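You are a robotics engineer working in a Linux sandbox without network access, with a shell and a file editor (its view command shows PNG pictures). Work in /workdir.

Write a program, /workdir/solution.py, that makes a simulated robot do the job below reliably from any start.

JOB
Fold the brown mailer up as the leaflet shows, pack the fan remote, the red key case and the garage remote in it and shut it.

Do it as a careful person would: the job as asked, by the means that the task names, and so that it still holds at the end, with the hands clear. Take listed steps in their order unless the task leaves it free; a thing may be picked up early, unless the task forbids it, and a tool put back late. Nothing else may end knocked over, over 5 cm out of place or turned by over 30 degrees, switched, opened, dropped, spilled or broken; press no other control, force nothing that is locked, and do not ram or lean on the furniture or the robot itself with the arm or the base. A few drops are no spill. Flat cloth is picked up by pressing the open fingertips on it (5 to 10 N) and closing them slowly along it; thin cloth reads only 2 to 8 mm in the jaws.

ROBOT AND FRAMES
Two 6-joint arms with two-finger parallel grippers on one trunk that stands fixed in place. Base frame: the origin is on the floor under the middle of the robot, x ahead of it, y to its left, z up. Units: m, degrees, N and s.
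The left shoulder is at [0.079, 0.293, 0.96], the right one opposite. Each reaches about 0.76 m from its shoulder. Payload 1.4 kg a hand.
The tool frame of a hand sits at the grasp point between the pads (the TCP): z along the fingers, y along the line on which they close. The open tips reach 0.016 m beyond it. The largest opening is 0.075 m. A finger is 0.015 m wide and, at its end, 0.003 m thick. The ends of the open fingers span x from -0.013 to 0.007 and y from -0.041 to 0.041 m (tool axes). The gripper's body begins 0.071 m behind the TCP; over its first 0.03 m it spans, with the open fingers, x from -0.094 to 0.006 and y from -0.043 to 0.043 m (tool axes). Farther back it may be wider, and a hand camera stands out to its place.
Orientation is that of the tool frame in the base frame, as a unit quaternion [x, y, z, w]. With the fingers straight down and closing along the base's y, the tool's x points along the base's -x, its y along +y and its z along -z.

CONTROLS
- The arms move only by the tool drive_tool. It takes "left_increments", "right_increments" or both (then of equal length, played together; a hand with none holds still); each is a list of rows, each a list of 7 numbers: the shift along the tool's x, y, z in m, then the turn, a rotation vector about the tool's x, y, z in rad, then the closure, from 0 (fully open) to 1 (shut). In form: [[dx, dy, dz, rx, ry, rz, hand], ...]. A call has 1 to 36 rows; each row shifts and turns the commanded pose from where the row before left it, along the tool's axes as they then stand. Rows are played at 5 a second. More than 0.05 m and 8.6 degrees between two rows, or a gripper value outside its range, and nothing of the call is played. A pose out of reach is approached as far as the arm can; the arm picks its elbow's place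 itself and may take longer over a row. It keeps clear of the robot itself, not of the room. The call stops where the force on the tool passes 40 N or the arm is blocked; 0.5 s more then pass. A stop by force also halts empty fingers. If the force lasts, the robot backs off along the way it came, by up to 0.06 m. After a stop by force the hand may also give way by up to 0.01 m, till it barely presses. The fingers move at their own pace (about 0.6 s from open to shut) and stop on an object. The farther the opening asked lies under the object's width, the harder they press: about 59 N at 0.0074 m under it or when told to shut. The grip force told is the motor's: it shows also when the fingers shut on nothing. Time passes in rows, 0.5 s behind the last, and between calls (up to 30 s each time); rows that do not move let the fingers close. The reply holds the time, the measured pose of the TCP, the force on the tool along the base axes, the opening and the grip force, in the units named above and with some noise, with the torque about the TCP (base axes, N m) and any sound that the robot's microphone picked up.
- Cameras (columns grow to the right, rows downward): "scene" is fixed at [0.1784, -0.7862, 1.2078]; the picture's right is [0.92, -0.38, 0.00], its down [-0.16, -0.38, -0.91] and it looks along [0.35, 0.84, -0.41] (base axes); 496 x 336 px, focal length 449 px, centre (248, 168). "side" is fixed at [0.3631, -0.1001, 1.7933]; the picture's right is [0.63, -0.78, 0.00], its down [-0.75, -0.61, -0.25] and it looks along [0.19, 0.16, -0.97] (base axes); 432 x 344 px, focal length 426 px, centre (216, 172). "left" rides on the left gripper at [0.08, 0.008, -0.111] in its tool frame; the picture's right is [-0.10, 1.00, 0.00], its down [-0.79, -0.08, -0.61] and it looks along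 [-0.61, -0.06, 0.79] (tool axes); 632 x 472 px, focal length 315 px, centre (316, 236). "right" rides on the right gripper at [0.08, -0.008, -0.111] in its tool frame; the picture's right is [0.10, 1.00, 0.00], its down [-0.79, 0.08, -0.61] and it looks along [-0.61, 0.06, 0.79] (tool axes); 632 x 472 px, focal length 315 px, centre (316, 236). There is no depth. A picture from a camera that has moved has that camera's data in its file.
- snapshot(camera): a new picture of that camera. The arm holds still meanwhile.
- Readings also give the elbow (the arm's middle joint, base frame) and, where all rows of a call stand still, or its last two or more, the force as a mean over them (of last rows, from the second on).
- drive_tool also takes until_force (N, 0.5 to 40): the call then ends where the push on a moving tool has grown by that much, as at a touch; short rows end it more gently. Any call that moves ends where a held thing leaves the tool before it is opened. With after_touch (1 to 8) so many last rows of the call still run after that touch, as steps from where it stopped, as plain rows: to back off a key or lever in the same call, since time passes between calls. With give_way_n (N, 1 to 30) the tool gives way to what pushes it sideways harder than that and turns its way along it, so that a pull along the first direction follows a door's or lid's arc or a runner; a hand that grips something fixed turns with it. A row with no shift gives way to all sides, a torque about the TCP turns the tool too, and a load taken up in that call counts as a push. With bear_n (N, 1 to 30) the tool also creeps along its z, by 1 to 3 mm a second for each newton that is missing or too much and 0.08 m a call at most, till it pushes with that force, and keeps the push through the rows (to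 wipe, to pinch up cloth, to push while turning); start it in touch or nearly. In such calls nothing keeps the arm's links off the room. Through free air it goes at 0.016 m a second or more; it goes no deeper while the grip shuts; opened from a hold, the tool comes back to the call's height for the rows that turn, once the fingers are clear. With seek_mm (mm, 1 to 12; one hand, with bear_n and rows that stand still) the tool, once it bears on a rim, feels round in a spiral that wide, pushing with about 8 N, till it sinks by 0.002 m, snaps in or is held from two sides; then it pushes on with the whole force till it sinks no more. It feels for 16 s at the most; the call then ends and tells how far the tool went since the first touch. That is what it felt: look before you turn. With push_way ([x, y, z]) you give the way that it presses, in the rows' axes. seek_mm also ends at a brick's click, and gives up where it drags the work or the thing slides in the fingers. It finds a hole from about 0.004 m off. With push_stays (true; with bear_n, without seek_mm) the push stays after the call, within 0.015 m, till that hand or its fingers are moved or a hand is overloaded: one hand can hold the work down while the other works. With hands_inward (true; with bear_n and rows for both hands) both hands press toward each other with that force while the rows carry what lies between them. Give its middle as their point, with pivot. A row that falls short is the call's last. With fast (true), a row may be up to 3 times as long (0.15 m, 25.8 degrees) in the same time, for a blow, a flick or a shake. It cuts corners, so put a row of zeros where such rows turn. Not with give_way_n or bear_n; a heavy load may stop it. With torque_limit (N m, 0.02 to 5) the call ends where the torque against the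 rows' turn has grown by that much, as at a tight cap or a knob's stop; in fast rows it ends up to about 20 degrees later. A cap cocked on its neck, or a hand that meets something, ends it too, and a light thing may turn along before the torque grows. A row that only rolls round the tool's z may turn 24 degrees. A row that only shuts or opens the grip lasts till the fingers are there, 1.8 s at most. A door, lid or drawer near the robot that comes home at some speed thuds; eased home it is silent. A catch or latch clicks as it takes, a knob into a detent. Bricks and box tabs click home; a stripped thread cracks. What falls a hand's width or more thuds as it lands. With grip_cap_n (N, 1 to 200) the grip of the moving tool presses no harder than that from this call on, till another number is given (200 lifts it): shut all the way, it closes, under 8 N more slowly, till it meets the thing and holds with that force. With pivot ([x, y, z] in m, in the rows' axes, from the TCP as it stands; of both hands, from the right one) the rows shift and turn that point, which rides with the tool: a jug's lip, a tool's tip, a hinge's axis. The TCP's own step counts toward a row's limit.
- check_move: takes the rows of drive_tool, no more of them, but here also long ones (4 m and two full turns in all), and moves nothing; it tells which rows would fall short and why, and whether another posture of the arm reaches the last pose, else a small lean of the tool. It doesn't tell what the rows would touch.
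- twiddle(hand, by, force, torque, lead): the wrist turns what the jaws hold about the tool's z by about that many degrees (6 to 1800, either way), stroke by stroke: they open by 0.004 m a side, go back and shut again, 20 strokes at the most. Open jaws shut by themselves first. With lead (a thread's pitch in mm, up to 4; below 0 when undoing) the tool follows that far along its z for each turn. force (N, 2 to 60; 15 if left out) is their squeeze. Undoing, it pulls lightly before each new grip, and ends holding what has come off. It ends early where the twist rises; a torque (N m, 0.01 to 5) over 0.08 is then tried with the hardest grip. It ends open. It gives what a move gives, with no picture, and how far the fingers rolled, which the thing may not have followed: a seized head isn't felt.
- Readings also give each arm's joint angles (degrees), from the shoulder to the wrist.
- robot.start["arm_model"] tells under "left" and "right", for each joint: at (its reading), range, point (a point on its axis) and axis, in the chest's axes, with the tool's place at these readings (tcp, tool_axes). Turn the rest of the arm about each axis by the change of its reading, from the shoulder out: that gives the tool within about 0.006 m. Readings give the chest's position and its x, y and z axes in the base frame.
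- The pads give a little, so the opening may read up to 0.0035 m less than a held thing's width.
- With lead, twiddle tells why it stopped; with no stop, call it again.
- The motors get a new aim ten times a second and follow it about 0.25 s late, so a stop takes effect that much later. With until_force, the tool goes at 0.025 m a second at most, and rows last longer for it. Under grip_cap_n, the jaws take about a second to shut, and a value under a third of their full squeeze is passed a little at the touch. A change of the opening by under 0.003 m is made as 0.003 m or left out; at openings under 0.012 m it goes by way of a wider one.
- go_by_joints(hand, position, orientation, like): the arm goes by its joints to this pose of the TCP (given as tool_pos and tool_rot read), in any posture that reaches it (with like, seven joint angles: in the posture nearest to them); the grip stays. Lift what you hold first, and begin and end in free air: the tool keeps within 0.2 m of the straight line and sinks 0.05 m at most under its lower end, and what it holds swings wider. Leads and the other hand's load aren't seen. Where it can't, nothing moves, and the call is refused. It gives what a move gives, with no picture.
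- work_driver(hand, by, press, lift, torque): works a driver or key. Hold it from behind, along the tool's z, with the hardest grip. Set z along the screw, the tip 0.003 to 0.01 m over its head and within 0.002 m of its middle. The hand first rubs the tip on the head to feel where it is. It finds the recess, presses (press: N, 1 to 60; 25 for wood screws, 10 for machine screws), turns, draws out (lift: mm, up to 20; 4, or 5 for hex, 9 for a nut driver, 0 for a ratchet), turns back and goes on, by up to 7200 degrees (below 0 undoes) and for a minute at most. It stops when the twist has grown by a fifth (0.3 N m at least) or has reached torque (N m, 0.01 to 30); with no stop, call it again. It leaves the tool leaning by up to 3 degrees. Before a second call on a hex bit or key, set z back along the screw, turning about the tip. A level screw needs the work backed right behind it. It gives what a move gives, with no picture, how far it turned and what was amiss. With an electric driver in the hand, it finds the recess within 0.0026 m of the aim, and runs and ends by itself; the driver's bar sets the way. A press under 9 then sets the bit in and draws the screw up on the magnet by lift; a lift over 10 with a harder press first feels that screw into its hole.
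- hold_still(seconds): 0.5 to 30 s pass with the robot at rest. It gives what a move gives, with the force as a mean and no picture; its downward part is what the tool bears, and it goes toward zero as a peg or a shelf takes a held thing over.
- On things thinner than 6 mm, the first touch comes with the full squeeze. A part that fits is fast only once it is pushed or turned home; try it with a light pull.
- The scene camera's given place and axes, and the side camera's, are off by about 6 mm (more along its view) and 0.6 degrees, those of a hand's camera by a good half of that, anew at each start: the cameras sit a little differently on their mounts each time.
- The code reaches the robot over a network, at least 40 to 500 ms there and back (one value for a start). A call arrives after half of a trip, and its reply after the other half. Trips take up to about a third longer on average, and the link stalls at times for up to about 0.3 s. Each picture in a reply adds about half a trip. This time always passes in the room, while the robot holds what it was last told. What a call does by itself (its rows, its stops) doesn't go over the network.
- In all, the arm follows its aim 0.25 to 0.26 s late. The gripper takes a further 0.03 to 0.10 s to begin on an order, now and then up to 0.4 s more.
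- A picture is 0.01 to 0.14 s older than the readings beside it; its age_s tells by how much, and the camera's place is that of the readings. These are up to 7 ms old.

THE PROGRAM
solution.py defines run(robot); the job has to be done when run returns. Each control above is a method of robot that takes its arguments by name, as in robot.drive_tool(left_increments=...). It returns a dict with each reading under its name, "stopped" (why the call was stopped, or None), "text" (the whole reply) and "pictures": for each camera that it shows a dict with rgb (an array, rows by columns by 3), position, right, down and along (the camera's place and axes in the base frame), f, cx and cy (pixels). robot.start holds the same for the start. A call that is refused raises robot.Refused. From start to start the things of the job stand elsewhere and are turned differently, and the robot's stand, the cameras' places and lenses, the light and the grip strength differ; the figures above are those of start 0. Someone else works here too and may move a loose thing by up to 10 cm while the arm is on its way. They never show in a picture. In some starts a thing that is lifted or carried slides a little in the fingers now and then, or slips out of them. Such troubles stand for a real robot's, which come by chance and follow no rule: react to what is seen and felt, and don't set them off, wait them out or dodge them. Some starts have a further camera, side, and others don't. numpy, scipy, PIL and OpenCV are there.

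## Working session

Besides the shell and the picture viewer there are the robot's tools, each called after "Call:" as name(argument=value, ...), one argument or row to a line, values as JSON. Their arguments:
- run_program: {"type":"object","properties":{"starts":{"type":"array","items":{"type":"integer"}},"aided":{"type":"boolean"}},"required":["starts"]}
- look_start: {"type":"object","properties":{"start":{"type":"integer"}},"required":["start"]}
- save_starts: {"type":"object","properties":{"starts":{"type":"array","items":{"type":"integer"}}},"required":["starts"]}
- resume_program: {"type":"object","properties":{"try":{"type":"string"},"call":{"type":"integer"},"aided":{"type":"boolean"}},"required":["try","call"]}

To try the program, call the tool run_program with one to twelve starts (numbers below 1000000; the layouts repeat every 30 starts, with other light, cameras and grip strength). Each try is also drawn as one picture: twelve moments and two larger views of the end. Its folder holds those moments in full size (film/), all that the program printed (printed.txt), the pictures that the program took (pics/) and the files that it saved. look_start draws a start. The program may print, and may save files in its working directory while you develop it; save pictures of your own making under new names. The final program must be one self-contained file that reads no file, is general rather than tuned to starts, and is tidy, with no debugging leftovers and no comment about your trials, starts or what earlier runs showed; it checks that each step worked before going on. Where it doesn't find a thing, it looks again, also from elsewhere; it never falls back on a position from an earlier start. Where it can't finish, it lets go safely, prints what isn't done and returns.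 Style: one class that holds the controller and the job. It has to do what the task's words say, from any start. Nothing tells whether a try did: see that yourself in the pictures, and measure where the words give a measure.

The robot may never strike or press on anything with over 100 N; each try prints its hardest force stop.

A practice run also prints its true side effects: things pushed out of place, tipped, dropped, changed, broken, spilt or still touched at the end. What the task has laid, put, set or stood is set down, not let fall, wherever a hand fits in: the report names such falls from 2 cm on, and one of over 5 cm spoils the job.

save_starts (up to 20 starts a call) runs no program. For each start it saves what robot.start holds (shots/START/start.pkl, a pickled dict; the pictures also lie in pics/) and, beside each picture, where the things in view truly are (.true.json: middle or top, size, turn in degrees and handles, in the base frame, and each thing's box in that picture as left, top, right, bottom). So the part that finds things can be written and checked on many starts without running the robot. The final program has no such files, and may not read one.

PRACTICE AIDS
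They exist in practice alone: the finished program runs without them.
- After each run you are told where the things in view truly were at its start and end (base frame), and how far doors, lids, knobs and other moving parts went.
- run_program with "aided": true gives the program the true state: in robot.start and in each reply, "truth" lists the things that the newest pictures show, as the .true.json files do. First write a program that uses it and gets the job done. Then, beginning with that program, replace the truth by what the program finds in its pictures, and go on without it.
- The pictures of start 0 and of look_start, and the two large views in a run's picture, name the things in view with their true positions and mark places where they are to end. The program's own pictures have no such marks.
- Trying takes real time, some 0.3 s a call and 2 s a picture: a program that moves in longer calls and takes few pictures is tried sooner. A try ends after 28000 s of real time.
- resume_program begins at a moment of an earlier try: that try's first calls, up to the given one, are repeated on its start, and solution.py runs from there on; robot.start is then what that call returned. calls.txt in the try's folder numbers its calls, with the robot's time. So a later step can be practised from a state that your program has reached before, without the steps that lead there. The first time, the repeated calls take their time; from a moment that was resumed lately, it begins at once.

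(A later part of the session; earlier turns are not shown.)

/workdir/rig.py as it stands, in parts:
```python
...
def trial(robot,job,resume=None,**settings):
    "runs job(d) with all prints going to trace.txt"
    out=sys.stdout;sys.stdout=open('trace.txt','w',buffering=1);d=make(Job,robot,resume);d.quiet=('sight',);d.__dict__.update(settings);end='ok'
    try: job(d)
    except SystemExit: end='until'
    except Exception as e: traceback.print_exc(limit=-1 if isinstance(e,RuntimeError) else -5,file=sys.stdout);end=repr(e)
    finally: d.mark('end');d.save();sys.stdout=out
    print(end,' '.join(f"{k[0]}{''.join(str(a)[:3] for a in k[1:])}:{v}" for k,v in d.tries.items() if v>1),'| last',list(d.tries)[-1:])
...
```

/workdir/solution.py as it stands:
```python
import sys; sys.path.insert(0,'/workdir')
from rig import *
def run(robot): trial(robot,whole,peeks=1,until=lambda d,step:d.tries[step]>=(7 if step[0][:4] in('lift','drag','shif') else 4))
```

```bash
cd /workdir && sed -n 256,272p job.py; cat rig.py
```

```text
        outer, top, inner = (self.angles[name, side] for name in ROLL)
        if top + inner < 85:
            outside, way = aim(outer, top, inner, 0, 14), [aim(angle, top, inner + 5, 0.6) for angle in np.linspace(outer, 90, 5)]
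        else:
            outside, way = cupped(outer, 0, 10), [cupped(angle, angle / 30) for angle in np.linspace(outer, 90, 6)]
        self.move({side: [raised(backed(outside, 55), 10), outside]}, grip_cap_n=15)
        self.move({side: way}, step=12)
        self.move({side: [aim(90, *bends) for bends in np.linspace((top + 5, inner + 8), (85, 82), 18)]}, step=8, swing=5)

    def latch(self, side):
        """Squeeze a rolled wall upright, hold it so without clamping it and press its tabs into their slots with the jaws' root."""
        def astride(height, width, press=0.0, lean=0.0):
            return self.at((-29, side * (89 + lean / 3), height), rx(-lean * side) @ facing(0, 45), width,
                           (0, -side * press / 7, -press), point=CARRIAGE)

        clicks = self.clicks
        for gap in (9.9, 11.0, 9.4):
"development harness v3: the real perception runs; truth (aided) is only printed"
import pickle,json,glob,os,sys,time,traceback
from bench import NAMES,short,showang,spheres,hand_points,panel_gap,Fake
from job import *
np.set_printoptions(precision=1,suppress=True,linewidth=170)
class Link:
    def __init__(s,robot,n=0):
        s.r=robot;s.n=n;s.start=robot.start;s.Refused=getattr(robot,'Refused',RuntimeError);s.log=[];s.truth={t['name']:t for t in robot.start.get('truth') or []};s.tag='';s.t=0;s.fresh={}
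    def __getattr__(s,k):
        f=getattr(s.r,k)
        def g(**a):
            s.n+=1;r=f(**a);s.t=r.get('t',s.t)
            if k=='snapshot':
                tr={t['name']:t for t in r.get('truth') or []};s.truth.update(tr);s.fresh.update(tr);c=a['camera']
                s.log.append(dict(tag=s.tag,cam=c,pic={k:v for k,v in r['pictures'][c].items() if k!='rgb'},truth=r.get('truth'),call=s.n))
            elif k=='drive_tool': s.fresh={}
            if r.get('stopped'): print('  STOP',s.n,r['stopped'][:130])
            for l in r.get('text','').split('\n'):
                if 'sound' in l or 'heard' in l or 'out of reach' in l: print('  !',s.n,l[:170])
            return r
        return g
class Rig:
    hush=False;peeks=1;until=None;dry=False;gauge=None;worst={};quiet=()
    def true_of(s,name):
        t=s.robot.truth.get('brown mailer' if name=='mailer' else name)
        return t and frame(rz(t['yaw']+90),[1000*t['centre'][0],1000*t['centre'][1],TABLE])
    def tell(s,text,name=None):
        if text.split()[0] in s.quiet: return
        if name and not s.dry and s.true_of(name) is not None:
            if s.gauge is None: s.gauge=s.box@inverse(s.true_of('mailer'))
            T=s.gauge@s.true_of(name);P=s.box if name=='mailer' else s.things[name];a=heading_of(inverse(T)@P)
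            text+=f' | err {P[:2,3]-T[:2,3]} {(a+90)%180-90:.1f}'
        print(f'  {s.robot.n}',text)
    def view(s,camera,picture=None):
        if s.dry: return None
        v=super().view(camera,picture)
        if picture is None: s.robot.log[-1]['pose']=v.pose
        return v
    def look(s,*guesses):
        if s.dry:
            if guesses: s.angles.update(guesses[0])
            return 999
        before=dict(box=s.box,angles=dict(s.angles),locked=set(s.locked),guesses=guesses);first=len(s.robot.log);q=super().look(*guesses)
        s.robot.log[-1]['look']=dict(before,first=first,after=(s.box,dict(s.angles)),gauge=s.gauge)
        a={NAMES[k[13:]]:t['now'] for k,t in s.robot.fresh.items() if 'now' in t and k[13:] in NAMES};named={k for g in guesses for k in g}
        txt=' '.join(f"{'*'*(k in named)}{short(k)}{a[k]:.0f}"+(f'({s.angles[k]-a[k]:+.0f})' if abs(s.angles[k]-a[k])>3 else '') for k in PANELS if k in a and (k in named or abs(s.angles[k]-a[k])>5 or (abs(a[k])>3 and k not in s.locked)))
        txt+=''.join(f' ~{short(k)}{s.angles[k]:.0f}' for k in PANELS if k in named and k not in a)
        if not s.hush or offset_between(before['box'],s.box)[0]>3.5: s.tell('?'*s.hush+f'[{first}] t{s.robot.t:.0f} q{q:.0f} {s.box[:2,3].round()} {heading_of(s.box):.0f} {txt if a else showang(s.angles)}','mailer')
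        return q
    def peek(s,text,look=True):
        if s.dry or not look or not s.peeks: return s.tell('. '+text)
        first=len(s.robot.log)
        for c in (s.fixed[-s.peeks:] if isinstance(s.peeks,int) else s.peeks): s.robot.snapshot(camera=c)
        a={NAMES[k[13:]]:t['now'] for k,t in s.robot.fresh.items() if 'now' in t and k[13:] in NAMES};T=s.true_of('mailer')
        d='' if T is None or s.gauge is None else f"d{(inverse(s.box)@s.gauge@T)[:2,3].round()} {heading_of(inverse(s.box)@s.gauge@T):.0f} tilt {s.robot.truth['brown mailer']['tilt']}"
        s.tell(f". [{first}] {text}: {showang({k:v for k,v in a.items() if abs(v-s.angles[k])>4 and k not in s.always})} {' '.join(f'{short(k)}{a[k]:.1f}' for k in s.always if k in a)} {d}")
    fine=0;always=();fines={}
    def move(s,paths,step=25.0,swing=6.5,**kw):
        if not s.fine or len(paths)>1 or (s.fine<0 and not any(isinstance(p,list) and len(p)>8 for p in paths.values())): return super().move(paths,step,swing,**kw)
        (h,aims),=paths.items();aims=aims if isinstance(aims,list) else [aims];same=all(a is aims[0] for a in aims);n=len(aims) if same else 1 if len(aims)<6 else abs(s.fine)
        for i in range(0,len(aims),n):
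            super().move({h:aims[i:i+n]},step,swing,**kw);s.peek(s.hands(h))
    def hands(s,h):
        R=s.box[:3,:3].T;e=lambda h:(R@(apply(s.true_pose(h),TIP)-apply(s.aim[h].pose,TIP))).round()
        return f"{HAND[h][0]} tip{s.where(h,TIP).round()} e{e(h)} r{np.degrees(R@rotvec(s.true_pose(h)[:3,:3]@s.aim[h].pose[:3,:3].T)).round()} F{(R@s.reading[HAND[h]+'_force']).round()} w{s.read_width(h):.1f} g{s.reading[HAND[h]+'_grasp_force']:.0f} other{e(-h)}".replace('. ',' ').replace('.]',']').replace('  ',' ')
    def confirm(s):
        s.hush=True
        try: super().confirm()
        finally: s.hush=False
    def take_step(s,*step):
        s.mark(f"{sum(s.tries.values()):02d}",step);s.fine=s.fines.get(step[0],0);super().take_step(*step)
        if s.until and s.until(s,step): raise SystemExit
    def check_packed(s,name):
        s.packed.append(name) if s.dry else super().check_packed(name)
    def locate(s,name):
        if not s.dry: super().locate(name)
    def find(s,name,views,pose,*a):
        return (pose,99) if s.dry else super().find(name,views,pose,*a)
    def views_of(s,p): return [] if s.dry else super().views_of(p)
    def mark(s,tag,step=''):
        print('==',tag,*step,'call',s.robot.n,'t',s.robot.t,f'real {time.time()-s.began:.0f}');s.robot.tag=tag
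        if not s.dry: pickle.dump(dict({k:v for k,v in s.__dict__.items() if k not in('robot','began','quiet','until','peeks','fine','fines','always')},reading={k:v for k,v in s.reading.items() if k!='pictures'},calls=s.robot.n),open(f'mark_{tag}.pkl','wb'))
    def low(s,key,v,what):
        if key not in s.worst or v<s.worst[key][0]: s.worst={**s.worst,key:(v,what)}
    def note_miss(s,h,q,miss,lean):
        if lean: s.low('STOOD',-lean,HAND[h])
        if miss>2: s.low('UNREACH',-miss,(HAND[h],np.degrees(q).round()))
        lim=s.chain[h]['range'];m=np.degrees(np.minimum(q-lim[:,0],lim[:,1]-q))
        if m.min()<-1: s.low('LIMIT',m.min(),(HAND[h],int(m.argmin())))
    def note_step(s,goals):
        s.goals={**getattr(s,'goals',s.joints),**goals}
        S={h:spheres(s,h,s.goals[h],s.aim[h].width) for h in SIDES};(p,r,n),(p2,r2,n2)=S[1],S[-1]
        D=np.linalg.norm(p[:,None]-p2,axis=2)-r[:,None]-r2;i,j=np.unravel_index(D.argmin(),D.shape)
        if D.min()<12: s.low('HANDS',D.min(),(n[i],n2[j]))
        for h,(p,r,n) in S.items():
            d=np.linalg.norm(np.maximum(np.abs(p-[-40,0,827.5])-[200,433,27.5],0),axis=1)-r
            if d.min()<12: s.low('PLATFORM',d.min(),(HAND[h],n[d.argmin()]))
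            if s.dry:
                P,N=hand_points(h,s.aim[h].width);P=apply(inverse(s.box)@s.aim[h].pose,P);z=np.where([k[0]=='f' for k in N],99,P[:,2])
                if z.min()<10: s.low('TABLE',z.min(),(HAND[h],N[z.argmin()]))
                if s.dry=='touch':
                    for k,d in panel_gap(P,s.angles).items():
                        if d.min()<3: s.low(f'touch {HAND[h][0]} '+('floor' if k=='floor' else short(k)),d.min(),N[d.argmin()])
    def drive(s,rows,**kw):
        if s.worst: print('  WARN',s.robot.n+1,'; '.join(f'{k} {v[0]:.0f} {v[1]}' for k,v in s.worst.items()));s.worst={}
        return super().drive(rows,**kw)
    def save(s):
        if not s.dry: pickle.dump(s.robot.log,open('log.pkl','wb'))
def make(Job,robot,resume=None,dry=False):
    B=type('B',(Rig,Job),{})
    if resume:
        run,tag=resume;st=pickle.load(open(glob.glob(f'/workdir/runs/{run}*/mark_{tag}.pkl')[0],'rb'));b=B.__new__(B);n=st.pop('calls');b.__dict__.update(st);b.robot=Link(robot,n)
        if dry: robot.T={h:b.command[h].copy() for h in SIDES}
    else: b=B(Link(robot))
    b.dry=dry;b.began=time.time()
    if dry: b.settle=lambda *a,**k:None;b.true_pose=lambda h,j=None:b.aim[h].pose;b.read_width=lambda h:{'pick':41,'carry':41,'set_down':41,'hold_wall':10,'brace':2.5,'pinch_up':58,'latch':13,'squeeze':13}.get(sys._getframe(1).f_code.co_name,2.5)
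    return b
def trial(robot,job,resume=None,**settings):
    "runs job(d) with all prints going to trace.txt"
    out=sys.stdout;sys.stdout=open('trace.txt','w',buffering=1);d=make(Job,robot,resume);d.quiet=('sight',);d.__dict__.update(settings);end='ok'
    try: job(d)
    except SystemExit: end='until'
    except Exception as e: traceback.print_exc(limit=-1 if isinstance(e,RuntimeError) else -5,file=sys.stdout);end=repr(e)
    finally: d.mark('end');d.save();sys.stdout=out
    print(end,' '.join(f"{k[0]}{''.join(str(a)[:3] for a in k[1:])}:{v}" for k,v in d.tries.items() if v>1),'| last',list(d.tries)[-1:])
def whole(d):
    d.survey();d.site=d.choose_site();d.tell('box','mailer')
    for n in THINGS: d.tell(n,n)
    d.work()
```

```bash
cd /workdir && cat > dev_whole.py <<'E'
import sys; sys.path.insert(0,'/workdir')
from rig import *
def run(robot): trial(robot,whole,peeks=1,fines={'crease_wing':-3},until=lambda d,step:d.tries[step]>=(7 if step[0][:4] in('lift','drag','shif') else 4))
E
cp dev_whole.py solution.py; cat sm.sh tr.sh
```

```text
#!/bin/bash
# sm.sh run_start from to : one line per step (last look) + troubles
W=400 /workdir/tr.sh $1 $2 $3 | awk '/^==/{if(h)print h" =>"l; h=$2" "$3" "($4=="call"?"":$4); l=""; next} /^ [0-9]+ \[[0-9]+\] t/{sub(/^ [0-9]+ \[[0-9]+\] t[0-9]+/,""); sub(/\| err.*/,""); l=l $0; next} /^[a-z_]+:/{l=l" !"substr($0,index($0,":")+1,45)} /click/{l=l" CLICK"} END{if(h!~/^end/)print h" =>"l}' | cut -c1-${W:-190}
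#!/bin/bash
# tr.sh run_start from to  (marks)
awk -v a="${2:-00}" -v b="${3:-99}" '/^== [0-9]/{m=$2} (m+0>=a+0 && m+0<=b+0)' /workdir/runs/${1%_*}_start${1#*_}/trace.txt | sed -E 's/ other\[[^]]*\]//; s/ tilt 0$//; s/ real [0-9]+//; s/\. +/ /g; s/\.\]/]/g; s/\[ +/[/g; s/  +/ /g; s/ t [0-9.]+$//' | cut -c1-${W:-200}
```

Call:
run_program(
  starts=[3,12,22,0,5,13],
  aided=true,
)

```text
start 3: the program ran to its end; ended at 1225 s after 737 calls; force stops 1, the hardest at 40 N; side effects: none; picture: runs/095_start3/film.png
truly, at the start (base frame, m): brown mailer middle [0.422, -0.046, 0.741], turned -88.0 degrees; fan remote middle [0.529, 0.18, 0.748], turned -78.0 degrees; brown mailer inside top [0.426, -0.046, 0.743], turned -88.0 degrees; red key case middle [0.342, -0.4, 0.748], turned 69.0 degrees; garage remote middle [0.316, 0.246, 0.748], turned 164.0 degrees; brown mailer right front ear middle [0.337, -0.165, 0.741], turned to -0.0 degrees (shut 90.0, open 0.0); brown mailer front wall middle [0.332, -0.049, 0.741], turned to 0.0 degrees (shut 90.0, open 0.0); brown mailer left front ear middle [0.328, 0.067, 0.741], turned to -0.0 degrees (shut 90.0, open 0.0); brown mailer right outer wall middle [0.427, -0.171, 0.741], turned to -0.0 degrees (shut 90.0, open 0.0); brown mailer right wall top middle [0.428, -0.206, 0.741], turned to 0.0 degrees (shut 90.0, open 0.0); brown mailer left wall top middle [0.416, 0.114, 0.741], turned to 0.0 degrees (shut 90.0, open 0.0); brown mailer left outer wall middle [0.417, 0.079, 0.741], turned to -0.0 degrees (shut 90.0, open 0.0); brown mailer left inner wall middle [0.415, 0.148, 0.741], turned to 0.0 degrees (shut 90.0, open 0.0); brown mailer right inner wall middle [0.429, -0.24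, 0.741], turned to 0.0 degrees (shut 90.0, open 0.0); brown mailer right back ear middle [0.515, -0.159, 0.741], turned to 0.0 degrees (shut 90.0, open 0.0); brown mailer back wall middle [0.513, -0.042, 0.741], turned to -0.0 degrees (shut 90.0, open 0.0)
truly, at the end (base frame, m): brown mailer middle [0.405, 0.002, 0.741], turned -92.0 degrees; fan remote middle [0.399, 0.057, 0.751], turned -95.0 degrees; brown mailer inside top [0.409, 0.002, 0.743], turned -92.0 degrees; red key case middle [0.394, -0.057, 0.751], turned 84.0 degrees; garage remote middle [0.406, 0.008, 0.751], turned -92.0 degrees; brown mailer right lid wing middle [0.451, -0.104, 0.863], turned to 24.4 degrees (shut 90.0, open 0.0); brown mailer right wall top middle [0.401, -0.088, 0.805], turned to 82.5 degrees (shut 90.0, open 0.0); brown mailer left lid wing middle [0.47, 0.104, 0.863], turned to 0.0 degrees (shut 90.0, open 0.0); brown mailer left wall top middle [0.409, 0.092, 0.805], turned to 82.8 degrees (shut 90.0, open 0.0); brown mailer right outer wall middle [0.401, -0.092, 0.773], turned to 89.6 degrees (shut 90.0, open 0.0); brown mailer left outer wall middle [0.409, 0.095, 0.773], turned to 89.6 degrees (shut 90.0, open 0.0); brown mailer right inner wall middle [0.401, -0.085, 0.774], turned to 96.8 degrees (shut 90.0, open 0.0); brown mailer left inner wall middle [0.409, 0.088, 0.774], turned to 96.5 degrees (shut 90.0, open 0.0); brown mailer tuck flap middle [0.446, 0.0, 0.939], turned to 47.1 degrees (shut 90.0, open 0.0); brown mailer front wall middle [0.346, 0.004, 0.773], turned to 89.8 degrees (shut 90.0, open 0.0); brown mailer lid middle [0.465, -0.001, 0.862], turned to -0.9 degrees (shut 90.0, open 0.0)
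truly, parts that move: brown mailer right front ear turns from 90 (shut) to 0 (open) degrees: -0 at the start, -0 to 163.1 on the way, 89.6 at the end; brown mailer front wall turns from 90 (shut) to 0 (open) degrees: 0 at the start, 0 to 101.7 on the way, 89.8 at the end; brown mailer left front ear turns from 90 (shut) to 0 (open) degrees: -0 at the start, -0 to 153.1 on the way, 89.5 at the end; brown mailer right outer wall turns from 90 (shut) to 0 (open) degrees: -0 at the start, -0.1 to 96.7 on the way, 89.6 at the end; brown mailer right wall top turns from 90 (shut) to 0 (open) degrees: 0 at the start, -1.1 to 84.3 on the way, 82.5 at the end; brown mailer left wall top turns from 90 (shut) to 0 (open) degrees: 0 at the start, -1.1 to 93.1 on the way, 82.8 at the end; brown mailer left outer wall turns from 90 (shut) to 0 (open) degrees: -0 at the start, -0.1 to 95.2 on the way, 89.6 at the end; brown mailer left inner wall turns from 90 (shut) to 0 (open) degrees: 0 at the start, 0 to 109.1 on the way, 96.5 at the end
until lift_back:2 lift_front:2 roll_side-1:3 crease_wing-1:4 | last [('crease_wing', -1)]

start 12: the program ran to its end; ended at 1263 s after 683 calls; force stops 2, the hardest at 43 N; side effects: none; picture: runs/095_start12/film.png
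truly, at the start (base frame, m): brown mailer middle [0.441, -0.063, 0.741], turned -179.0 degrees; fan remote middle [0.345, 0.188, 0.748], turned 146.0 degrees; brown mailer inside top [0.441, -0.067, 0.743], turned -179.0 degrees; red key case middle [0.285, -0.38, 0.748], turned -51.0 degrees; garage remote middle [0.392, 0.319, 0.748], turned -47.0 degrees; brown mailer right back ear middle [0.327, -0.155, 0.741], turned to 0.0 degrees (shut 90.0, open 0.0); brown mailer right wall top middle [0.281, -0.067, 0.741], turned to 0.0 degrees (shut 90.0, open 0.0); brown mailer right outer wall middle [0.316, -0.066, 0.741], turned to -0.0 degrees (shut 90.0, open 0.0); brown mailer right inner wall middle [0.247, -0.067, 0.741], turned to 0.0 degrees (shut 90.0, open 0.0); brown mailer right lid wing middle [0.34, -0.245, 0.741], turned to 0.0 degrees (shut 90.0, open 0.0); brown mailer right front ear middle [0.323, 0.024, 0.741], turned to -0.0 degrees (shut 90.0, open 0.0); brown mailer back wall middle [0.443, -0.153, 0.741], turned to -0.0 degrees (shut 90.0, open 0.0); brown mailer lid middle [0.446, -0.242, 0.741], turned to -0.0 degrees (shut 90.0, open 0.0); brown mailer front wall middle [0.439, 0.027, 0.741], turned to 0.0 degrees (shut 90.0, open 0.0); brown mailer tuck flap middle [0.448, -0.327, 0.741], turned to -0.0 degrees (shut 90.0, open 0.0); brown mailer left back ear middle [0.56, -0.149, 0.741], turned to 0.0 degrees (shut 90.0, open 0.0)
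truly, at the end (base frame, m): brown mailer middle [0.401, -0.011, 0.741], turned -89.0 degrees; fan remote middle [0.488, 0.273, 0.748], turned 57.0 degrees; brown mailer inside top [0.405, -0.011, 0.743], turned -89.0 degrees; red key case middle [0.285, -0.38, 0.748], turned -51.0 degrees; garage remote middle [0.392, 0.319, 0.748], turned -47.0 degrees; brown mailer left inner wall middle [0.399, 0.145, 0.818], turned to 24.0 degrees (shut 90.0, open 0.0); brown mailer left wall top middle [0.399, 0.131, 0.787], turned to 1.2 degrees (shut 90.0, open 0.0); brown mailer right wall top middle [0.402, -0.101, 0.806], turned to 72.7 degrees (shut 90.0, open 0.0); brown mailer right lid wing middle [0.476, -0.115, 0.862], turned to 1.2 degrees (shut 90.0, open 0.0); brown mailer right front ear middle [0.365, -0.101, 0.775], turned to 90.0 degrees (shut 90.0, open 0.0); brown mailer left lid wing middle [0.474, 0.095, 0.862], turned to -0.1 degrees (shut 90.0, open 0.0); brown mailer left front ear middle [0.362, 0.083, 0.775], turned to 80.3 degrees (shut 90.0, open 0.0); brown mailer left outer wall middle [0.399, 0.106, 0.763], turned to 42.7 degrees (shut 90.0, open 0.0); brown mailer right outer wall middle [0.402, -0.104, 0.773], turned to 89.8 degrees (shut 90.0, open 0.0); brown mailer right inner wall middle [0.402, -0.097, 0.776], turned to 106.4 degrees (shut 90.0, open 0.0); brown mailer right back ear middle [0.438, -0.1, 0.775], turned to 89.9 degrees (shut 90.0, open 0.0)
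truly, parts that move: brown mailer right back ear turns from 90 (shut) to 0 (open) degrees: 0 at the start, 0 to 161 on the way, 89.9 at the end; brown mailer right wall top turns from 90 (shut) to 0 (open) degrees: 0 at the start, -3.5 to 80 on the way, 72.7 at the end; brown mailer right outer wall turns from 90 (shut) to 0 (open) degrees: -0 at the start, -0.4 to 95.9 on the way, 89.8 at the end; brown mailer right inner wall turns from 90 (shut) to 0 (open) degrees: 0 at the start, 0 to 130.6 on the way, 106.4 at the end; brown mailer right lid wing turns from 90 (shut) to 0 (open) degrees: 0 at the start, -1.6 to 1.5 on the way, 1.2 at the end; brown mailer right front ear turns from 90 (shut) to 0 (open) degrees: -0 at the start, -0 to 172 on the way, 90 at the end; brown mailer back wall turns from 90 (shut) to 0 (open) degrees: -0 at the start, -0 to 114.8 on the way, 82.9 at the end; brown mailer lid turns from 90 (shut) to 0 (open) degrees: -0 at the start, -5.9 to -0 on the way, -0.2 at the end
until drag:4 lift_back:4 lift_front:3 lift_side-1:2 lift_side1:2 roll_side-1:4 | last [('roll_side', -1)]

start 22: the program ran to its end; ended at 918 s after 646 calls; force stops 0; side effects: none; picture: runs/095_start22/film.png
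truly, at the start (base frame, m): brown mailer middle [0.387, -0.089, 0.741], turned -38.0 degrees; fan remote middle [0.509, 0.263, 0.748], turned -73.0 degrees; brown mailer inside top [0.389, -0.085, 0.743], turned -38.0 degrees; red key case middle [0.531, -0.324, 0.748], turned -44.0 degrees; garage remote middle [0.368, 0.348, 0.748], turned 141.0 degrees; brown mailer front wall middle [0.331, -0.16, 0.741], turned to 0.0 degrees (shut 90.0, open 0.0); brown mailer left front ear middle [0.24, -0.087, 0.741], turned to -0.0 degrees (shut 90.0, open 0.0); brown mailer left lid wing middle [0.415, 0.118, 0.741], turned to 0.0 degrees (shut 90.0, open 0.0); brown mailer left outer wall middle [0.288, -0.012, 0.741], turned to -0.0 degrees (shut 90.0, open 0.0); brown mailer right front ear middle [0.424, -0.23, 0.741], turned to -0.0 degrees (shut 90.0, open 0.0); brown mailer left wall top middle [0.261, 0.01, 0.741], turned to -0.0 degrees (shut 90.0, open 0.0); brown mailer left back ear middle [0.35, 0.053, 0.741], turned to 0.0 degrees (shut 90.0, open 0.0); brown mailer back wall middle [0.443, -0.017, 0.741], turned to -0.0 degrees (shut 90.0, open 0.0); brown mailer right outer wall middle [0.485, -0.166, 0.741], turned to -0.0 degrees (shut 90.0, open 0.0); brown mailer left inner wall middle [0.234, 0.031, 0.741], turned to -0.0 degrees (shut 90.0, open 0.0); brown mailer tuck flap middle [0.55, 0.12, 0.741], turned to -0.0 degrees (shut 90.0, open 0.0)
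truly, at the end (base frame, m): brown mailer middle [0.556, 0.053, 0.741], turned -83.0 degrees; fan remote middle [0.483, 0.308, 0.748], turned -88.0 degrees; brown mailer inside top [0.56, 0.053, 0.743], turned -83.0 degrees; red key case middle [0.531, -0.324, 0.748], turned -44.0 degrees; garage remote middle [0.368, 0.348, 0.748], turned 141.0 degrees; brown mailer left inner wall middle [0.536, 0.209, 0.817], turned to 21.1 degrees (shut 90.0, open 0.0); brown mailer left front ear middle [0.49, 0.138, 0.781], turned to 82.6 degrees (shut 90.0, open 0.0); brown mailer left wall top middle [0.538, 0.194, 0.787], turned to 1.1 degrees (shut 90.0, open 0.0); brown mailer left outer wall middle [0.541, 0.168, 0.763], turned to 42.5 degrees (shut 90.0, open 0.0); brown mailer front wall middle [0.48, 0.043, 0.767], turned to 55.7 degrees (shut 90.0, open 0.0); brown mailer right front ear middle [0.513, -0.045, 0.781], turned to 85.7 degrees (shut 90.0, open 0.0); brown mailer right wall top middle [0.572, -0.078, 0.795], turned to 36.9 degrees (shut 90.0, open 0.0); brown mailer left back ear middle [0.598, 0.15, 0.781], turned to 87.6 degrees (shut 90.0, open 0.0); pod dome middle [0.46, -0.48, 0.756], turned -90.0 degrees; brown mailer right inner wall middle [0.569, -0.05, 0.811], turned to 66.6 degrees (shut 90.0, open 0.0); brown mailer right outer wall middle [0.57, -0.059, 0.767], turned to 52.7 degrees (shut 90.0, open 0.0)
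truly, parts that move: brown mailer front wall turns from 90 (shut) to 0 (open) degrees: 0 at the start, 0 to 102.9 on the way, 55.7 at the end; brown mailer left front ear turns from 90 (shut) to 0 (open) degrees: -0 at the start, -0 to 154.7 on the way, 82.6 at the end; brown mailer left lid wing turns from 90 (shut) to 0 (open) degrees: 0 at the start, 0 to 0 on the way, 0 at the end; brown mailer left outer wall turns from 90 (shut) to 0 (open) degrees: -0 at the start, -0.1 to 94.4 on the way, 42.5 at the end; brown mailer right front ear turns from 90 (shut) to 0 (open) degrees: -0 at the start, -0 to 161.7 on the way, 85.7 at the end; brown mailer left wall top turns from 90 (shut) to 0 (open) degrees: -0 at the start, -1.3 to 8.1 on the way, 1.1 at the end; brown mailer left back ear turns from 90 (shut) to 0 (open) degrees: 0 at the start, 0 to 150.6 on the way, 87.6 at the end; brown mailer back wall turns from 90 (shut) to 0 (open) degrees: -0 at the start, -0 to 111.5 on the way, 55.3 at the end
until drag:3 lift_back:2 lift_front:2 roll_side-1:3 shift:7 | last [('shift',)]

start 0: the program ran to its end; ended at 1167 s after 755 calls; force stops 0; side effects: none; picture: runs/095_start0/film.png
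truly, at the start (base frame, m): brown mailer middle [0.464, 0.022, 0.741], turned -70.0 degrees; fan remote middle [0.676, 0.229, 0.748], turned -110.0 degrees; brown mailer inside top [0.467, 0.024, 0.743], turned -70.0 degrees; red key case middle [0.539, -0.32, 0.748], turned 126.0 degrees; garage remote middle [0.455, 0.303, 0.748], turned 173.0 degrees; brown mailer left wall top middle [0.41, 0.173, 0.741], turned to 0.0 degrees (shut 90.0, open 0.0); brown mailer left inner wall middle [0.398, 0.205, 0.741], turned to 0.0 degrees (shut 90.0, open 0.0); brown mailer left front ear middle [0.34, 0.101, 0.741], turned to -0.0 degrees (shut 90.0, open 0.0); brown mailer left outer wall middle [0.421, 0.14, 0.741], turned to -0.0 degrees (shut 90.0, open 0.0); brown mailer left back ear middle [0.508, 0.162, 0.741], turned to 0.0 degrees (shut 90.0, open 0.0); brown mailer front wall middle [0.379, -0.008, 0.741], turned to 0.0 degrees (shut 90.0, open 0.0); brown mailer back wall middle [0.549, 0.053, 0.741], turned to -0.0 degrees (shut 90.0, open 0.0); brown mailer right front ear middle [0.419, -0.117, 0.741], turned to -0.0 degrees (shut 90.0, open 0.0); brown mailer left lid wing middle [0.597, 0.183, 0.741], turned to 0.0 degrees (shut 90.0, open 0.0); brown mailer lid middle [0.633, 0.083, 0.741], turned to -0.0 degrees (shut 90.0, open 0.0); brown mailer right outer wall middle [0.506, -0.095, 0.741], turned to -0.0 degrees (shut 90.0, open 0.0)
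truly, at the end (base frame, m): fan remote middle [0.39, 0.052, 0.751], turned -92.0 degrees; garage remote middle [0.399, 0.003, 0.751], turned -91.0 degrees; brown mailer right wall top middle [0.4, -0.094, 0.805], turned to 85.9 degrees (shut 90.0, open 0.0); brown mailer right lid wing middle [0.396, -0.086, 0.802], turned to 88.6 degrees (shut 90.0, open 0.0); brown mailer left wall top middle [0.401, 0.086, 0.804], turned to 92.8 degrees (shut 90.0, open 0.0); brown mailer left lid wing middle [0.396, 0.079, 0.802], turned to 88.6 degrees (shut 90.0, open 0.0); brown mailer right outer wall middle [0.4, -0.097, 0.773], turned to 89.6 degrees (shut 90.0, open 0.0); brown mailer left outer wall middle [0.401, 0.09, 0.773], turned to 89.6 degrees (shut 90.0, open 0.0); brown mailer tuck flap middle [0.348, -0.004, 0.815], turned to 103.5 degrees (shut 90.0, open 0.0); brown mailer lid middle [0.404, -0.004, 0.824], turned to 69.4 degrees (shut 90.0, open 0.0); brown mailer front wall middle [0.342, -0.004, 0.773], turned to 89.8 degrees (shut 90.0, open 0.0); pod dome middle [0.56, -0.48, 0.756], turned -90.0 degrees; pod dome middle [0.632, -0.48, 0.756], turned -90.0 degrees; herb garden deck middle [0.45, -0.595, 0.755], turned -90.0 degrees; pod dome middle [0.56, -0.552, 0.756], turned -90.0 degrees
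truly, parts that move: brown mailer left wall top turns from 90 (shut) to 0 (open) degrees: 0 at the start, -1.7 to 96.9 on the way, 92.8 at the end; brown mailer left inner wall turns from 90 (shut) to 0 (open) degrees: 0 at the start, 0 to 109 on the way, 86.5 at the end; brown mailer left front ear turns from 90 (shut) to 0 (open) degrees: -0 at the start, -0 to 156.4 on the way, 89.5 at the end; brown mailer left outer wall turns from 90 (shut) to 0 (open) degrees: -0 at the start, -0.3 to 95.4 on the way, 89.6 at the end; brown mailer left back ear turns from 90 (shut) to 0 (open) degrees: 0 at the start, 0 to 149.9 on the way, 89.5 at the end; brown mailer front wall turns from 90 (shut) to 0 (open) degrees: 0 at the start, 0 to 106.1 on the way, 89.8 at the end; brown mailer back wall turns from 90 (shut) to 0 (open) degrees: -0 at the start, -0 to 112.5 on the way, 91.1 at the end; brown mailer right front ear turns from 90 (shut) to 0 (open) degrees: -0 at the start, -0 to 164.2 on the way, 90 at the end
ok lift_back:2 lift_front:2 roll_side-1:3 bend_flap:2 | last [('shut_lid',)]

start 5: the program ran to its end; ended at 707 s after 448 calls; force stops 0; side effects: none; picture: runs/095_start5/film.png
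truly, at the start (base frame, m): brown mailer middle [0.387, -0.088, 0.741], turned -112.0 degrees; fan remote middle [0.568, 0.229, 0.748], turned -137.0 degrees; brown mailer inside top [0.391, -0.09, 0.743], turned -112.0 degrees; red key case middle [0.405, -0.42, 0.748], turned -159.0 degrees; garage remote middle [0.333, 0.183, 0.748], turned -112.0 degrees; brown mailer right outer wall middle [0.34, -0.204, 0.741], turned to -0.0 degrees (shut 90.0, open 0.0); brown mailer right wall top middle [0.327, -0.236, 0.741], turned to 0.0 degrees (shut 90.0, open 0.0); brown mailer left front ear middle [0.349, 0.053, 0.741], turned to -0.0 degrees (shut 90.0, open 0.0); brown mailer right inner wall middle [0.314, -0.268, 0.741], turned to 0.0 degrees (shut 90.0, open 0.0); brown mailer right front ear middle [0.261, -0.162, 0.741], turned to -0.0 degrees (shut 90.0, open 0.0); brown mailer right back ear middle [0.426, -0.23, 0.741], turned to 0.0 degrees (shut 90.0, open 0.0); brown mailer left wall top middle [0.448, 0.06, 0.741], turned to 0.0 degrees (shut 90.0, open 0.0); brown mailer left outer wall middle [0.435, 0.027, 0.741], turned to -0.0 degrees (shut 90.0, open 0.0); brown mailer left inner wall middle [0.461, 0.091, 0.741], turned to 0.0 degrees (shut 90.0, open 0.0); brown mailer front wall middle [0.304, -0.054, 0.741], turned to 0.0 degrees (shut 90.0, open 0.0); brown mailer back wall middle [0.471, -0.123, 0.741], turned to -0.0 degrees (shut 90.0, open 0.0)
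truly, at the end (base frame, m): brown mailer middle [0.412, -0.025, 0.741], turned -86.0 degrees; fan remote middle [0.568, 0.229, 0.748], turned -137.0 degrees; brown mailer inside top [0.416, -0.024, 0.743], turned -86.0 degrees; red key case middle [0.405, -0.42, 0.748], turned -159.0 degrees; garage remote middle [0.476, 0.305, 0.748], turned -88.0 degrees; brown mailer right inner wall middle [0.423, -0.169, 0.826], turned to 21.5 degrees (shut 90.0, open 0.0); brown mailer left inner wall middle [0.4, 0.134, 0.816], turned to 20.6 degrees (shut 90.0, open 0.0); brown mailer right wall top middle [0.422, -0.159, 0.794], turned to 1.3 degrees (shut 90.0, open 0.0); brown mailer left wall top middle [0.401, 0.118, 0.786], turned to 0.8 degrees (shut 90.0, open 0.0); brown mailer right front ear middle [0.367, -0.114, 0.781], turned to 99.2 degrees (shut 90.0, open 0.0); brown mailer right outer wall middle [0.42, -0.137, 0.766], turned to 51.8 degrees (shut 90.0, open 0.0); brown mailer left front ear middle [0.354, 0.062, 0.781], turned to 89.4 degrees (shut 90.0, open 0.0); brown mailer left outer wall middle [0.403, 0.092, 0.763], turned to 41.7 degrees (shut 90.0, open 0.0); brown mailer right back ear middle [0.471, -0.109, 0.781], turned to 93.5 degrees (shut 90.0, open 0.0); brown mailer left back ear middle [0.457, 0.07, 0.781], turned to 87.9 degrees (shut 90.0, open 0.0); brown mailer left lid wing middle [0.526, 0.089, 0.845], turned to 0.0 degrees (shut 90.0, open 0.0)
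truly, parts that move: brown mailer right outer wall turns from 90 (shut) to 0 (open) degrees: -0 at the start, -0.1 to 95.8 on the way, 51.8 at the end; brown mailer right wall top turns from 90 (shut) to 0 (open) degrees: 0 at the start, -1.5 to 7.4 on the way, 1.3 at the end; brown mailer left front ear turns from 90 (shut) to 0 (open) degrees: -0 at the start, -0 to 154 on the way, 89.4 at the end; brown mailer right inner wall turns from 90 (shut) to 0 (open) degrees: 0 at the start, 0 to 42.4 on the way, 21.5 at the end; brown mailer right front ear turns from 90 (shut) to 0 (open) degrees: -0 at the start, -0 to 169.5 on the way, 99.2 at the end; brown mailer right back ear turns from 90 (shut) to 0 (open) degrees: 0 at the start, -0.7 to 159.5 on the way, 93.5 at the end; brown mailer left wall top turns from 90 (shut) to 0 (open) degrees: 0 at the start, -1.3 to 8.3 on the way, 0.8 at the end; brown mailer left outer wall turns from 90 (shut) to 0 (open) degrees: -0 at the start, -0.3 to 96 on the way, 41.7 at the end
until lift_back:2 lift_front:2 roll_side-1:4 | last [('roll_side', -1)]

start 13: the program ran to its end; ended at 1779 s after 936 calls; force stops 0; side effects: none; picture: runs/095_start13/film.png
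truly, at the start (base frame, m): brown mailer middle [0.449, -0.037, 0.741], turned 131.0 degrees; fan remote middle [0.635, 0.268, 0.748], turned -66.0 degrees; brown mailer inside top [0.446, -0.04, 0.743], turned 131.0 degrees; red key case middle [0.5, -0.407, 0.748], turned -155.0 degrees; garage remote middle [0.418, 0.197, 0.748], turned 172.0 degrees; brown mailer lid middle [0.314, -0.155, 0.741], turned to -0.0 degrees (shut 90.0, open 0.0); brown mailer back wall middle [0.381, -0.097, 0.741], turned to -0.0 degrees (shut 90.0, open 0.0); brown mailer right lid wing middle [0.244, -0.076, 0.741], turned to -0.0 degrees (shut 90.0, open 0.0); brown mailer right back ear middle [0.306, -0.008, 0.741], turned to 0.0 degrees (shut 90.0, open 0.0); brown mailer right inner wall middle [0.322, 0.109, 0.741], turned to 0.0 degrees (shut 90.0, open 0.0); brown mailer tuck flap middle [0.25, -0.211, 0.741], turned to -0.0 degrees (shut 90.0, open 0.0); brown mailer right wall top middle [0.344, 0.083, 0.741], turned to 0.0 degrees (shut 90.0, open 0.0); brown mailer left lid wing middle [0.383, -0.235, 0.741], turned to 0.0 degrees (shut 90.0, open 0.0); brown mailer right outer wall middle [0.367, 0.057, 0.741], turned to -0.0 degrees (shut 90.0, open 0.0); brown mailer left back ear middle [0.459, -0.183, 0.741], turned to 0.0 degrees (shut 90.0, open 0.0); brown mailer right front ear middle [0.44, 0.109, 0.741], turned to -0.0 degrees (shut 90.0, open 0.0)
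truly, at the end (base frame, m): brown mailer middle [0.411, -0.004, 0.741], turned -91.0 degrees; fan remote middle [0.412, 0.05, 0.751], turned -94.0 degrees; brown mailer inside top [0.415, -0.004, 0.743], turned -91.0 degrees; red key case middle [0.414, -0.062, 0.751], turned -91.0 degrees; garage remote middle [0.411, -0.002, 0.751], turned -91.0 degrees; brown mailer right lid wing middle [0.447, -0.088, 0.863], turned to 87.4 degrees (shut 90.0, open 0.0); brown mailer left lid wing middle [0.475, 0.1, 0.863], turned to 0.0 degrees (shut 90.0, open 0.0); brown mailer right wall top middle [0.409, -0.094, 0.805], turned to 80.3 degrees (shut 90.0, open 0.0); brown mailer left wall top middle [0.413, 0.086, 0.805], turned to 75.3 degrees (shut 90.0, open 0.0); brown mailer right outer wall middle [0.409, -0.097, 0.773], turned to 89.6 degrees (shut 90.0, open 0.0); brown mailer left outer wall middle [0.413, 0.09, 0.773], turned to 89.7 degrees (shut 90.0, open 0.0); brown mailer right inner wall middle [0.409, -0.09, 0.775], turned to 98.9 degrees (shut 90.0, open 0.0); brown mailer left inner wall middle [0.413, 0.083, 0.775], turned to 103.8 degrees (shut 90.0, open 0.0); brown mailer left back ear middle [0.446, 0.085, 0.772], turned to 89.5 degrees (shut 90.0, open 0.0); brown mailer tuck flap middle [0.446, -0.005, 0.92], turned to 90.1 degrees (shut 90.0, open 0.0); brown mailer lid middle [0.472, -0.005, 0.862], turned to -0.9 degrees (shut 90.0, open 0.0)
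truly, parts that move: brown mailer lid turns from 90 (shut) to 0 (open) degrees: -0 at the start, -9.4 to 10.4 on the way, -0.9 at the end; brown mailer back wall turns from 90 (shut) to 0 (open) degrees: -0 at the start, -0 to 111.4 on the way, 89.1 at the end; brown mailer right lid wing turns from 90 (shut) to 0 (open) degrees: -0 at the start, -0 to 147.6 on the way, 87.4 at the end; brown mailer right back ear turns from 90 (shut) to 0 (open) degrees: 0 at the start, 0 to 163.7 on the way, 89.5 at the end; brown mailer right inner wall turns from 90 (shut) to 0 (open) degrees: 0 at the start, 0 to 134.9 on the way, 98.9 at the end; brown mailer tuck flap turns from 90 (shut) to 0 (open) degrees: -0 at the start, -1.4 to 150.2 on the way, 90.1 at the end; brown mailer right wall top turns from 90 (shut) to 0 (open) degrees: 0 at the start, -3.1 to 82.5 on the way, 80.3 at the end; brown mailer left lid wing turns from 90 (shut) to 0 (open) degrees: 0 at the start, 0 to 0 on the way, 0 at the end
until put_asidegar:2 drag:4 lift_back:3 lift_front:2 roll_side-1:3 shift:2 packred:2 crease_flap:3 crease_wing-1:4 | last [('crease_wing', -1)]
```

```bash
cd /workdir; for s in 3 12 22; do echo "#### $s"; W=150 ./sm.sh 095_$s; done
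```

```text
#### 3
01 drag  => q612 [409 -20] -2 
02 lift_back  => q505 [407 -19] -2 ~BW12 
03 lift_back  => q573 [406 -19] -2 RBE3 ~BW23 
04 raise_back  => q553 [407 -17] -2 RBE3 ~BW61 
05 lift_front  => q470 [410 -18] -2 RBE3 ~FW12 
06 lift_front  => q509 [407 -18] -2 RBE3 ~FW28 
07 raise_front  => q481 [407 -19] -2 RBE3 ~FW59 
08 fold_ears 1 => q599 [407 -19] -2 *LFE90 *LBE86 RBE3 
09 fold_ears -1 => q628 [408 -18] -2 LFE90 LBE86 *RFE96 *RBE92 
10 lift_side -1 => q615 [407 -20] -2 LFE90 LBE86 RFE96(+3) RBE92 *RI18(-4) 
11 lift_side 1 => q592 [407 -18] -2 LFE90 LBE86 *LI16 RFE96(+4) RBE92 RI18(-4) 
12 raise_side -1 => q559 [407 -18] -2 LFE90 LBE86 LI16 RFE96 RBE92 *RO54 *RI22 
13 raise_side 1 => q533 [407 -18] -2 LFE90 LBE86 *LO53 *LI21 RFE96 RBE92 RO54 RI22 
14 roll_side -1 => q299 [411 -20] 1 *FW59 *BW91 LFE88 LBE87 LO50 LI21 RI22  ! the front and back walls do not stand uprigh q528 [411 -19] 1 *FW59 LFE8
15 roll_side -1 => ! a pose was out of reach q541 [413 -17] 1 LFE86 LBE86 LO43 LI21 *RFE96 *RBE92 *RO53 *RT1(-4) *RI22(+5) ~FW58 ~BW59 
16 roll_side -1 => q298 [413 -16] 1 *FW88 *BW82 LFE87 LBE89 LO43 LI21 RI22(+5)  CLICK q428 [415 -13] 3 *FW87 LFE87(-4) LBE86 LO40 LI21 *RFE90(+7) *RBE
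17 roll_side 1 => CLICK q328 [416 -17] 3 *FW89 *LFE90(-8) *LBE90(-10) *LO90(+10) *LT87(-55) *LI92(-62) RT83(+7) RI97(-7) ~BW90 
18 pack red => q320 [425 -16] 8 RT83(+7) RI97(-7) 
19 shift  => q307 [412 -15] -0 RT83(+7) RI97(-7) 
20 pack fan => q306 [412 -15] -0 RT83(+7) RI97(-7) 
21 pack garage => q305 [412 -15] -0 RT83(+7) RI97(-7) 
22 bend_flap  => q311 [413 -14] -0 *TF48(+40) RT83(+7) RI97(-7) 
23 crease_wing -1 => q317 [408 -8] -2 TF47(+40) RT82(+8) RI97(-7) *RW33 
24 crease_wing -1 => q303 [408 -4] -3 TF47(+38) LT84(+6) LI95(-5) RT82(+8) RI97(-7) *RW24 
25 crease_wing -1 => q310 [407 -1] -3 TF47(+35) LT83(+7) LI96(-6) RT82(+8) RI97(-7) *RW24 
26 crease_wing -1 => q305 [407 -0] -3 TF47(+37) LT83(+7) LI96(-6) RT82(+8) RI97(-7) *RW24 
#### 12
01 put_aside fan => q598 [441 -61] -88 
02 drag  => q597 [412 -11] -54 
03 drag  => q588 [401 -7] -14 
04 drag  => q548 [402 -7] 1 
05 drag  => q547 [406 -12] 0 
06 lift_back  => q548 [403 -11] -1 ~BW-1 
07 lift_back  => q551 [402 -10] -2 ~BW-1 
08 lift_back  => q456 [400 -9] -2 ~BW12 
09 lift_back  => q481 [396 -6] -3 RBE4 ~BW23 
10 raise_back  => q528 [396 -4] -3 RBE4 ~BW62 
11 lift_front  => ! stopped in row 3 (right hand): the force on  q521 [398 -4] -2 RBE4 ~FW1 
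12 lift_front  => q476 [397 -4] -2 RBE4 ~FW11 
13 lift_front  => q454 [396 -4] -2 RBE4 ~FW28 
14 raise_front  => q469 [396 -4] -2 RBE4 ~FW60 
15 fold_ears 1 => q527 [396 -4] -2 *LFE90(-5) *LBE88(-3) RBE4 
16 fold_ears -1 => q585 [396 -4] -2 LFE90(-4) LBE88 *RFE102 *RBE95 
17 lift_side -1 => q575 [396 -5] -2 LFE90(-3) LBE87 RFE102 RBE95 *RI0 
18 lift_side -1 => q573 [396 -7] -2 LFE90 LBE87 RFE102 RBE95 *RI16(-7) 
19 lift_side 1 => ! stopped in row 13 (left hand): the force on  q563 [400 -9] -1 LFE90 LBE87 *LI5(-4) RFE101 RBE95 RI16(-6) 
20 lift_side 1 => q558 [399 -9] -1 LFE90 LBE87 *LI20(-5) RFE101 RBE95 RI17(-6) 
21 raise_side -1 => q525 [399 -8] -1 LFE90 LBE87 LI20(-5) RFE101 RBE95 *RO53 *RI22 
22 raise_side 1 => q510 [399 -9] -1 LFE90(-3) LBE88 *LO55 *LI24 RFE101 RBE95 RO53 RI22 
23 roll_side -1 => q300 [399 -11] -0 *FW60 *BW92 LFE90 LBE89 LO55 LI24 RI22  ! the front and back walls do not stand uprigh q505 [399 -10] -0 LFE90(-4
24 roll_side -1 => q292 [398 -11] -0 *FW78 *BW92 LFE90 LBE90 LO51 LI24(+4) RI22(+5)  ! the front and back walls do not stand uprigh q512 [397 -9] -2 L
25 roll_side -1 => q344 [397 -12] -1 *FW87 *BW81 LFE83 LBE90 LO43 LI24(+4) RT1(-6) RI22(+4)  ! the front and back walls do not stand uprigh q532 [397 
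26 roll_side -1 => q307 [397 -14] -1 *FW88 *BW82 LFE84(-4) LBE90 LO43 LI24(+4) RI22(-3)  q393 [400 -8] 1 LFE80(-4) LO43 LI24 *RFE90(+18) *RBE90(+47) *
#### 22
01 put_aside fan => q442 [380 -86] 52 
02 drag  => q584 [390 -26] 8 
03 drag  => q567 [396 -20] -0 
04 drag  => q559 [406 -15] -1 
05 lift_back  => q456 [407 -13] -1 ~BW11 
06 lift_back  => q473 [405 -12] -1 RBE3 ~BW21 
07 raise_back  => q529 [407 -10] -0 RBE3 ~BW61 
08 lift_front  => q482 [411 -11] -0 RBE3 ~FW12 
09 lift_front  => q475 [409 -11] -0 ~FW28 
10 raise_front  => q481 [412 -12] 1 ~FW59 
11 fold_ears 1 => q568 [411 -12] 1 FW49 *LFE91 *LBE88 
12 fold_ears -1 => q631 [411 -11] 1 FW48 LFE90 LBE88 *RFE95 *RBE92 
13 lift_side -1 => q634 [411 -13] 1 FW48 LFE90 LBE88 RFE95 RBE92 *RI16(-5) 
14 lift_side 1 => q620 [411 -12] 1 FW48 LFE90 LBE88 *LI16(-6) RFE94 RBE92 RI16(-5) 
15 raise_side -1 => q583 [411 -11] 1 LFE90 LBE88 LI16(-5) RFE95 RBE92 *RO53 *RI21 
16 raise_side 1 => q545 [411 -12] 1 LFE91 LBE88 *LO52 *LI21 RFE95 RBE92 RO53 RI21 
17 roll_side -1 => q281 [412 -11] 2 *FW60 *BW92 LFE90 LBE89 LO52 LI21 RI21  ! the front and back walls do not stand uprigh q528 [412 -11] 2 LFE86 LBE8
18 roll_side -1 => q337 [412 -11] 3 *FW88 *BW82 LFE85 LBE88 LO49 LI21 RT1(+9) RI21(-8)  q540 [416 -9] 5 LFE83 LBE88 LO40 LI21 *RFE86(+6) *RBE86(+6) *R
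19 roll_side -1 => ! the fingers missed the front wall or the bac q512 [451 11] 5 LFE83 LBE88 LO41 LI21 *RFE86 *RBE86(+4) *RO53 *RT37(+8) *RI67(-7) ~F
20 shift  => q499 [465 18] 5 FW51 LFE83 LBE88 LO41 LI21 RFE86 RO53 RT37(+8) RI67(-7) 
21 shift  => q524 [479 24] 5 FW52 LFE83 LBE88 LO42 LI21 RFE86 RO53 RT37(+8) RI67(-7) 
22 shift  => q514 [496 32] 5 FW54 LFE83 LBE88 LO42 LI21 RFE86 RO53 RT37(+9) RI67(-6) 
23 shift  => q513 [510 38] 5 FW54 LFE83 LBE88 LO42 LI21 RFE86 RO53 RT37(+9) RI67(-7) 
24 shift  => q505 [525 45] 6 FW55 LFE83 LBE88(+3) LO42 LI21 RFE86 RO53(-3) RT37(+9) RI67(-6) 
25 shift  => q504 [539 51] 6 FW55 LFE83 LBE88 LO42 LI21 RFE86 RO53(-4) RT37(+10) RI67(-6) 
26 shift  => q466 [551 56] 7 FW56 LFE83 LBE88(+4) LO42 LI21 RFE86 RO53(-4) RT37(+10) RI67(-6) 
```

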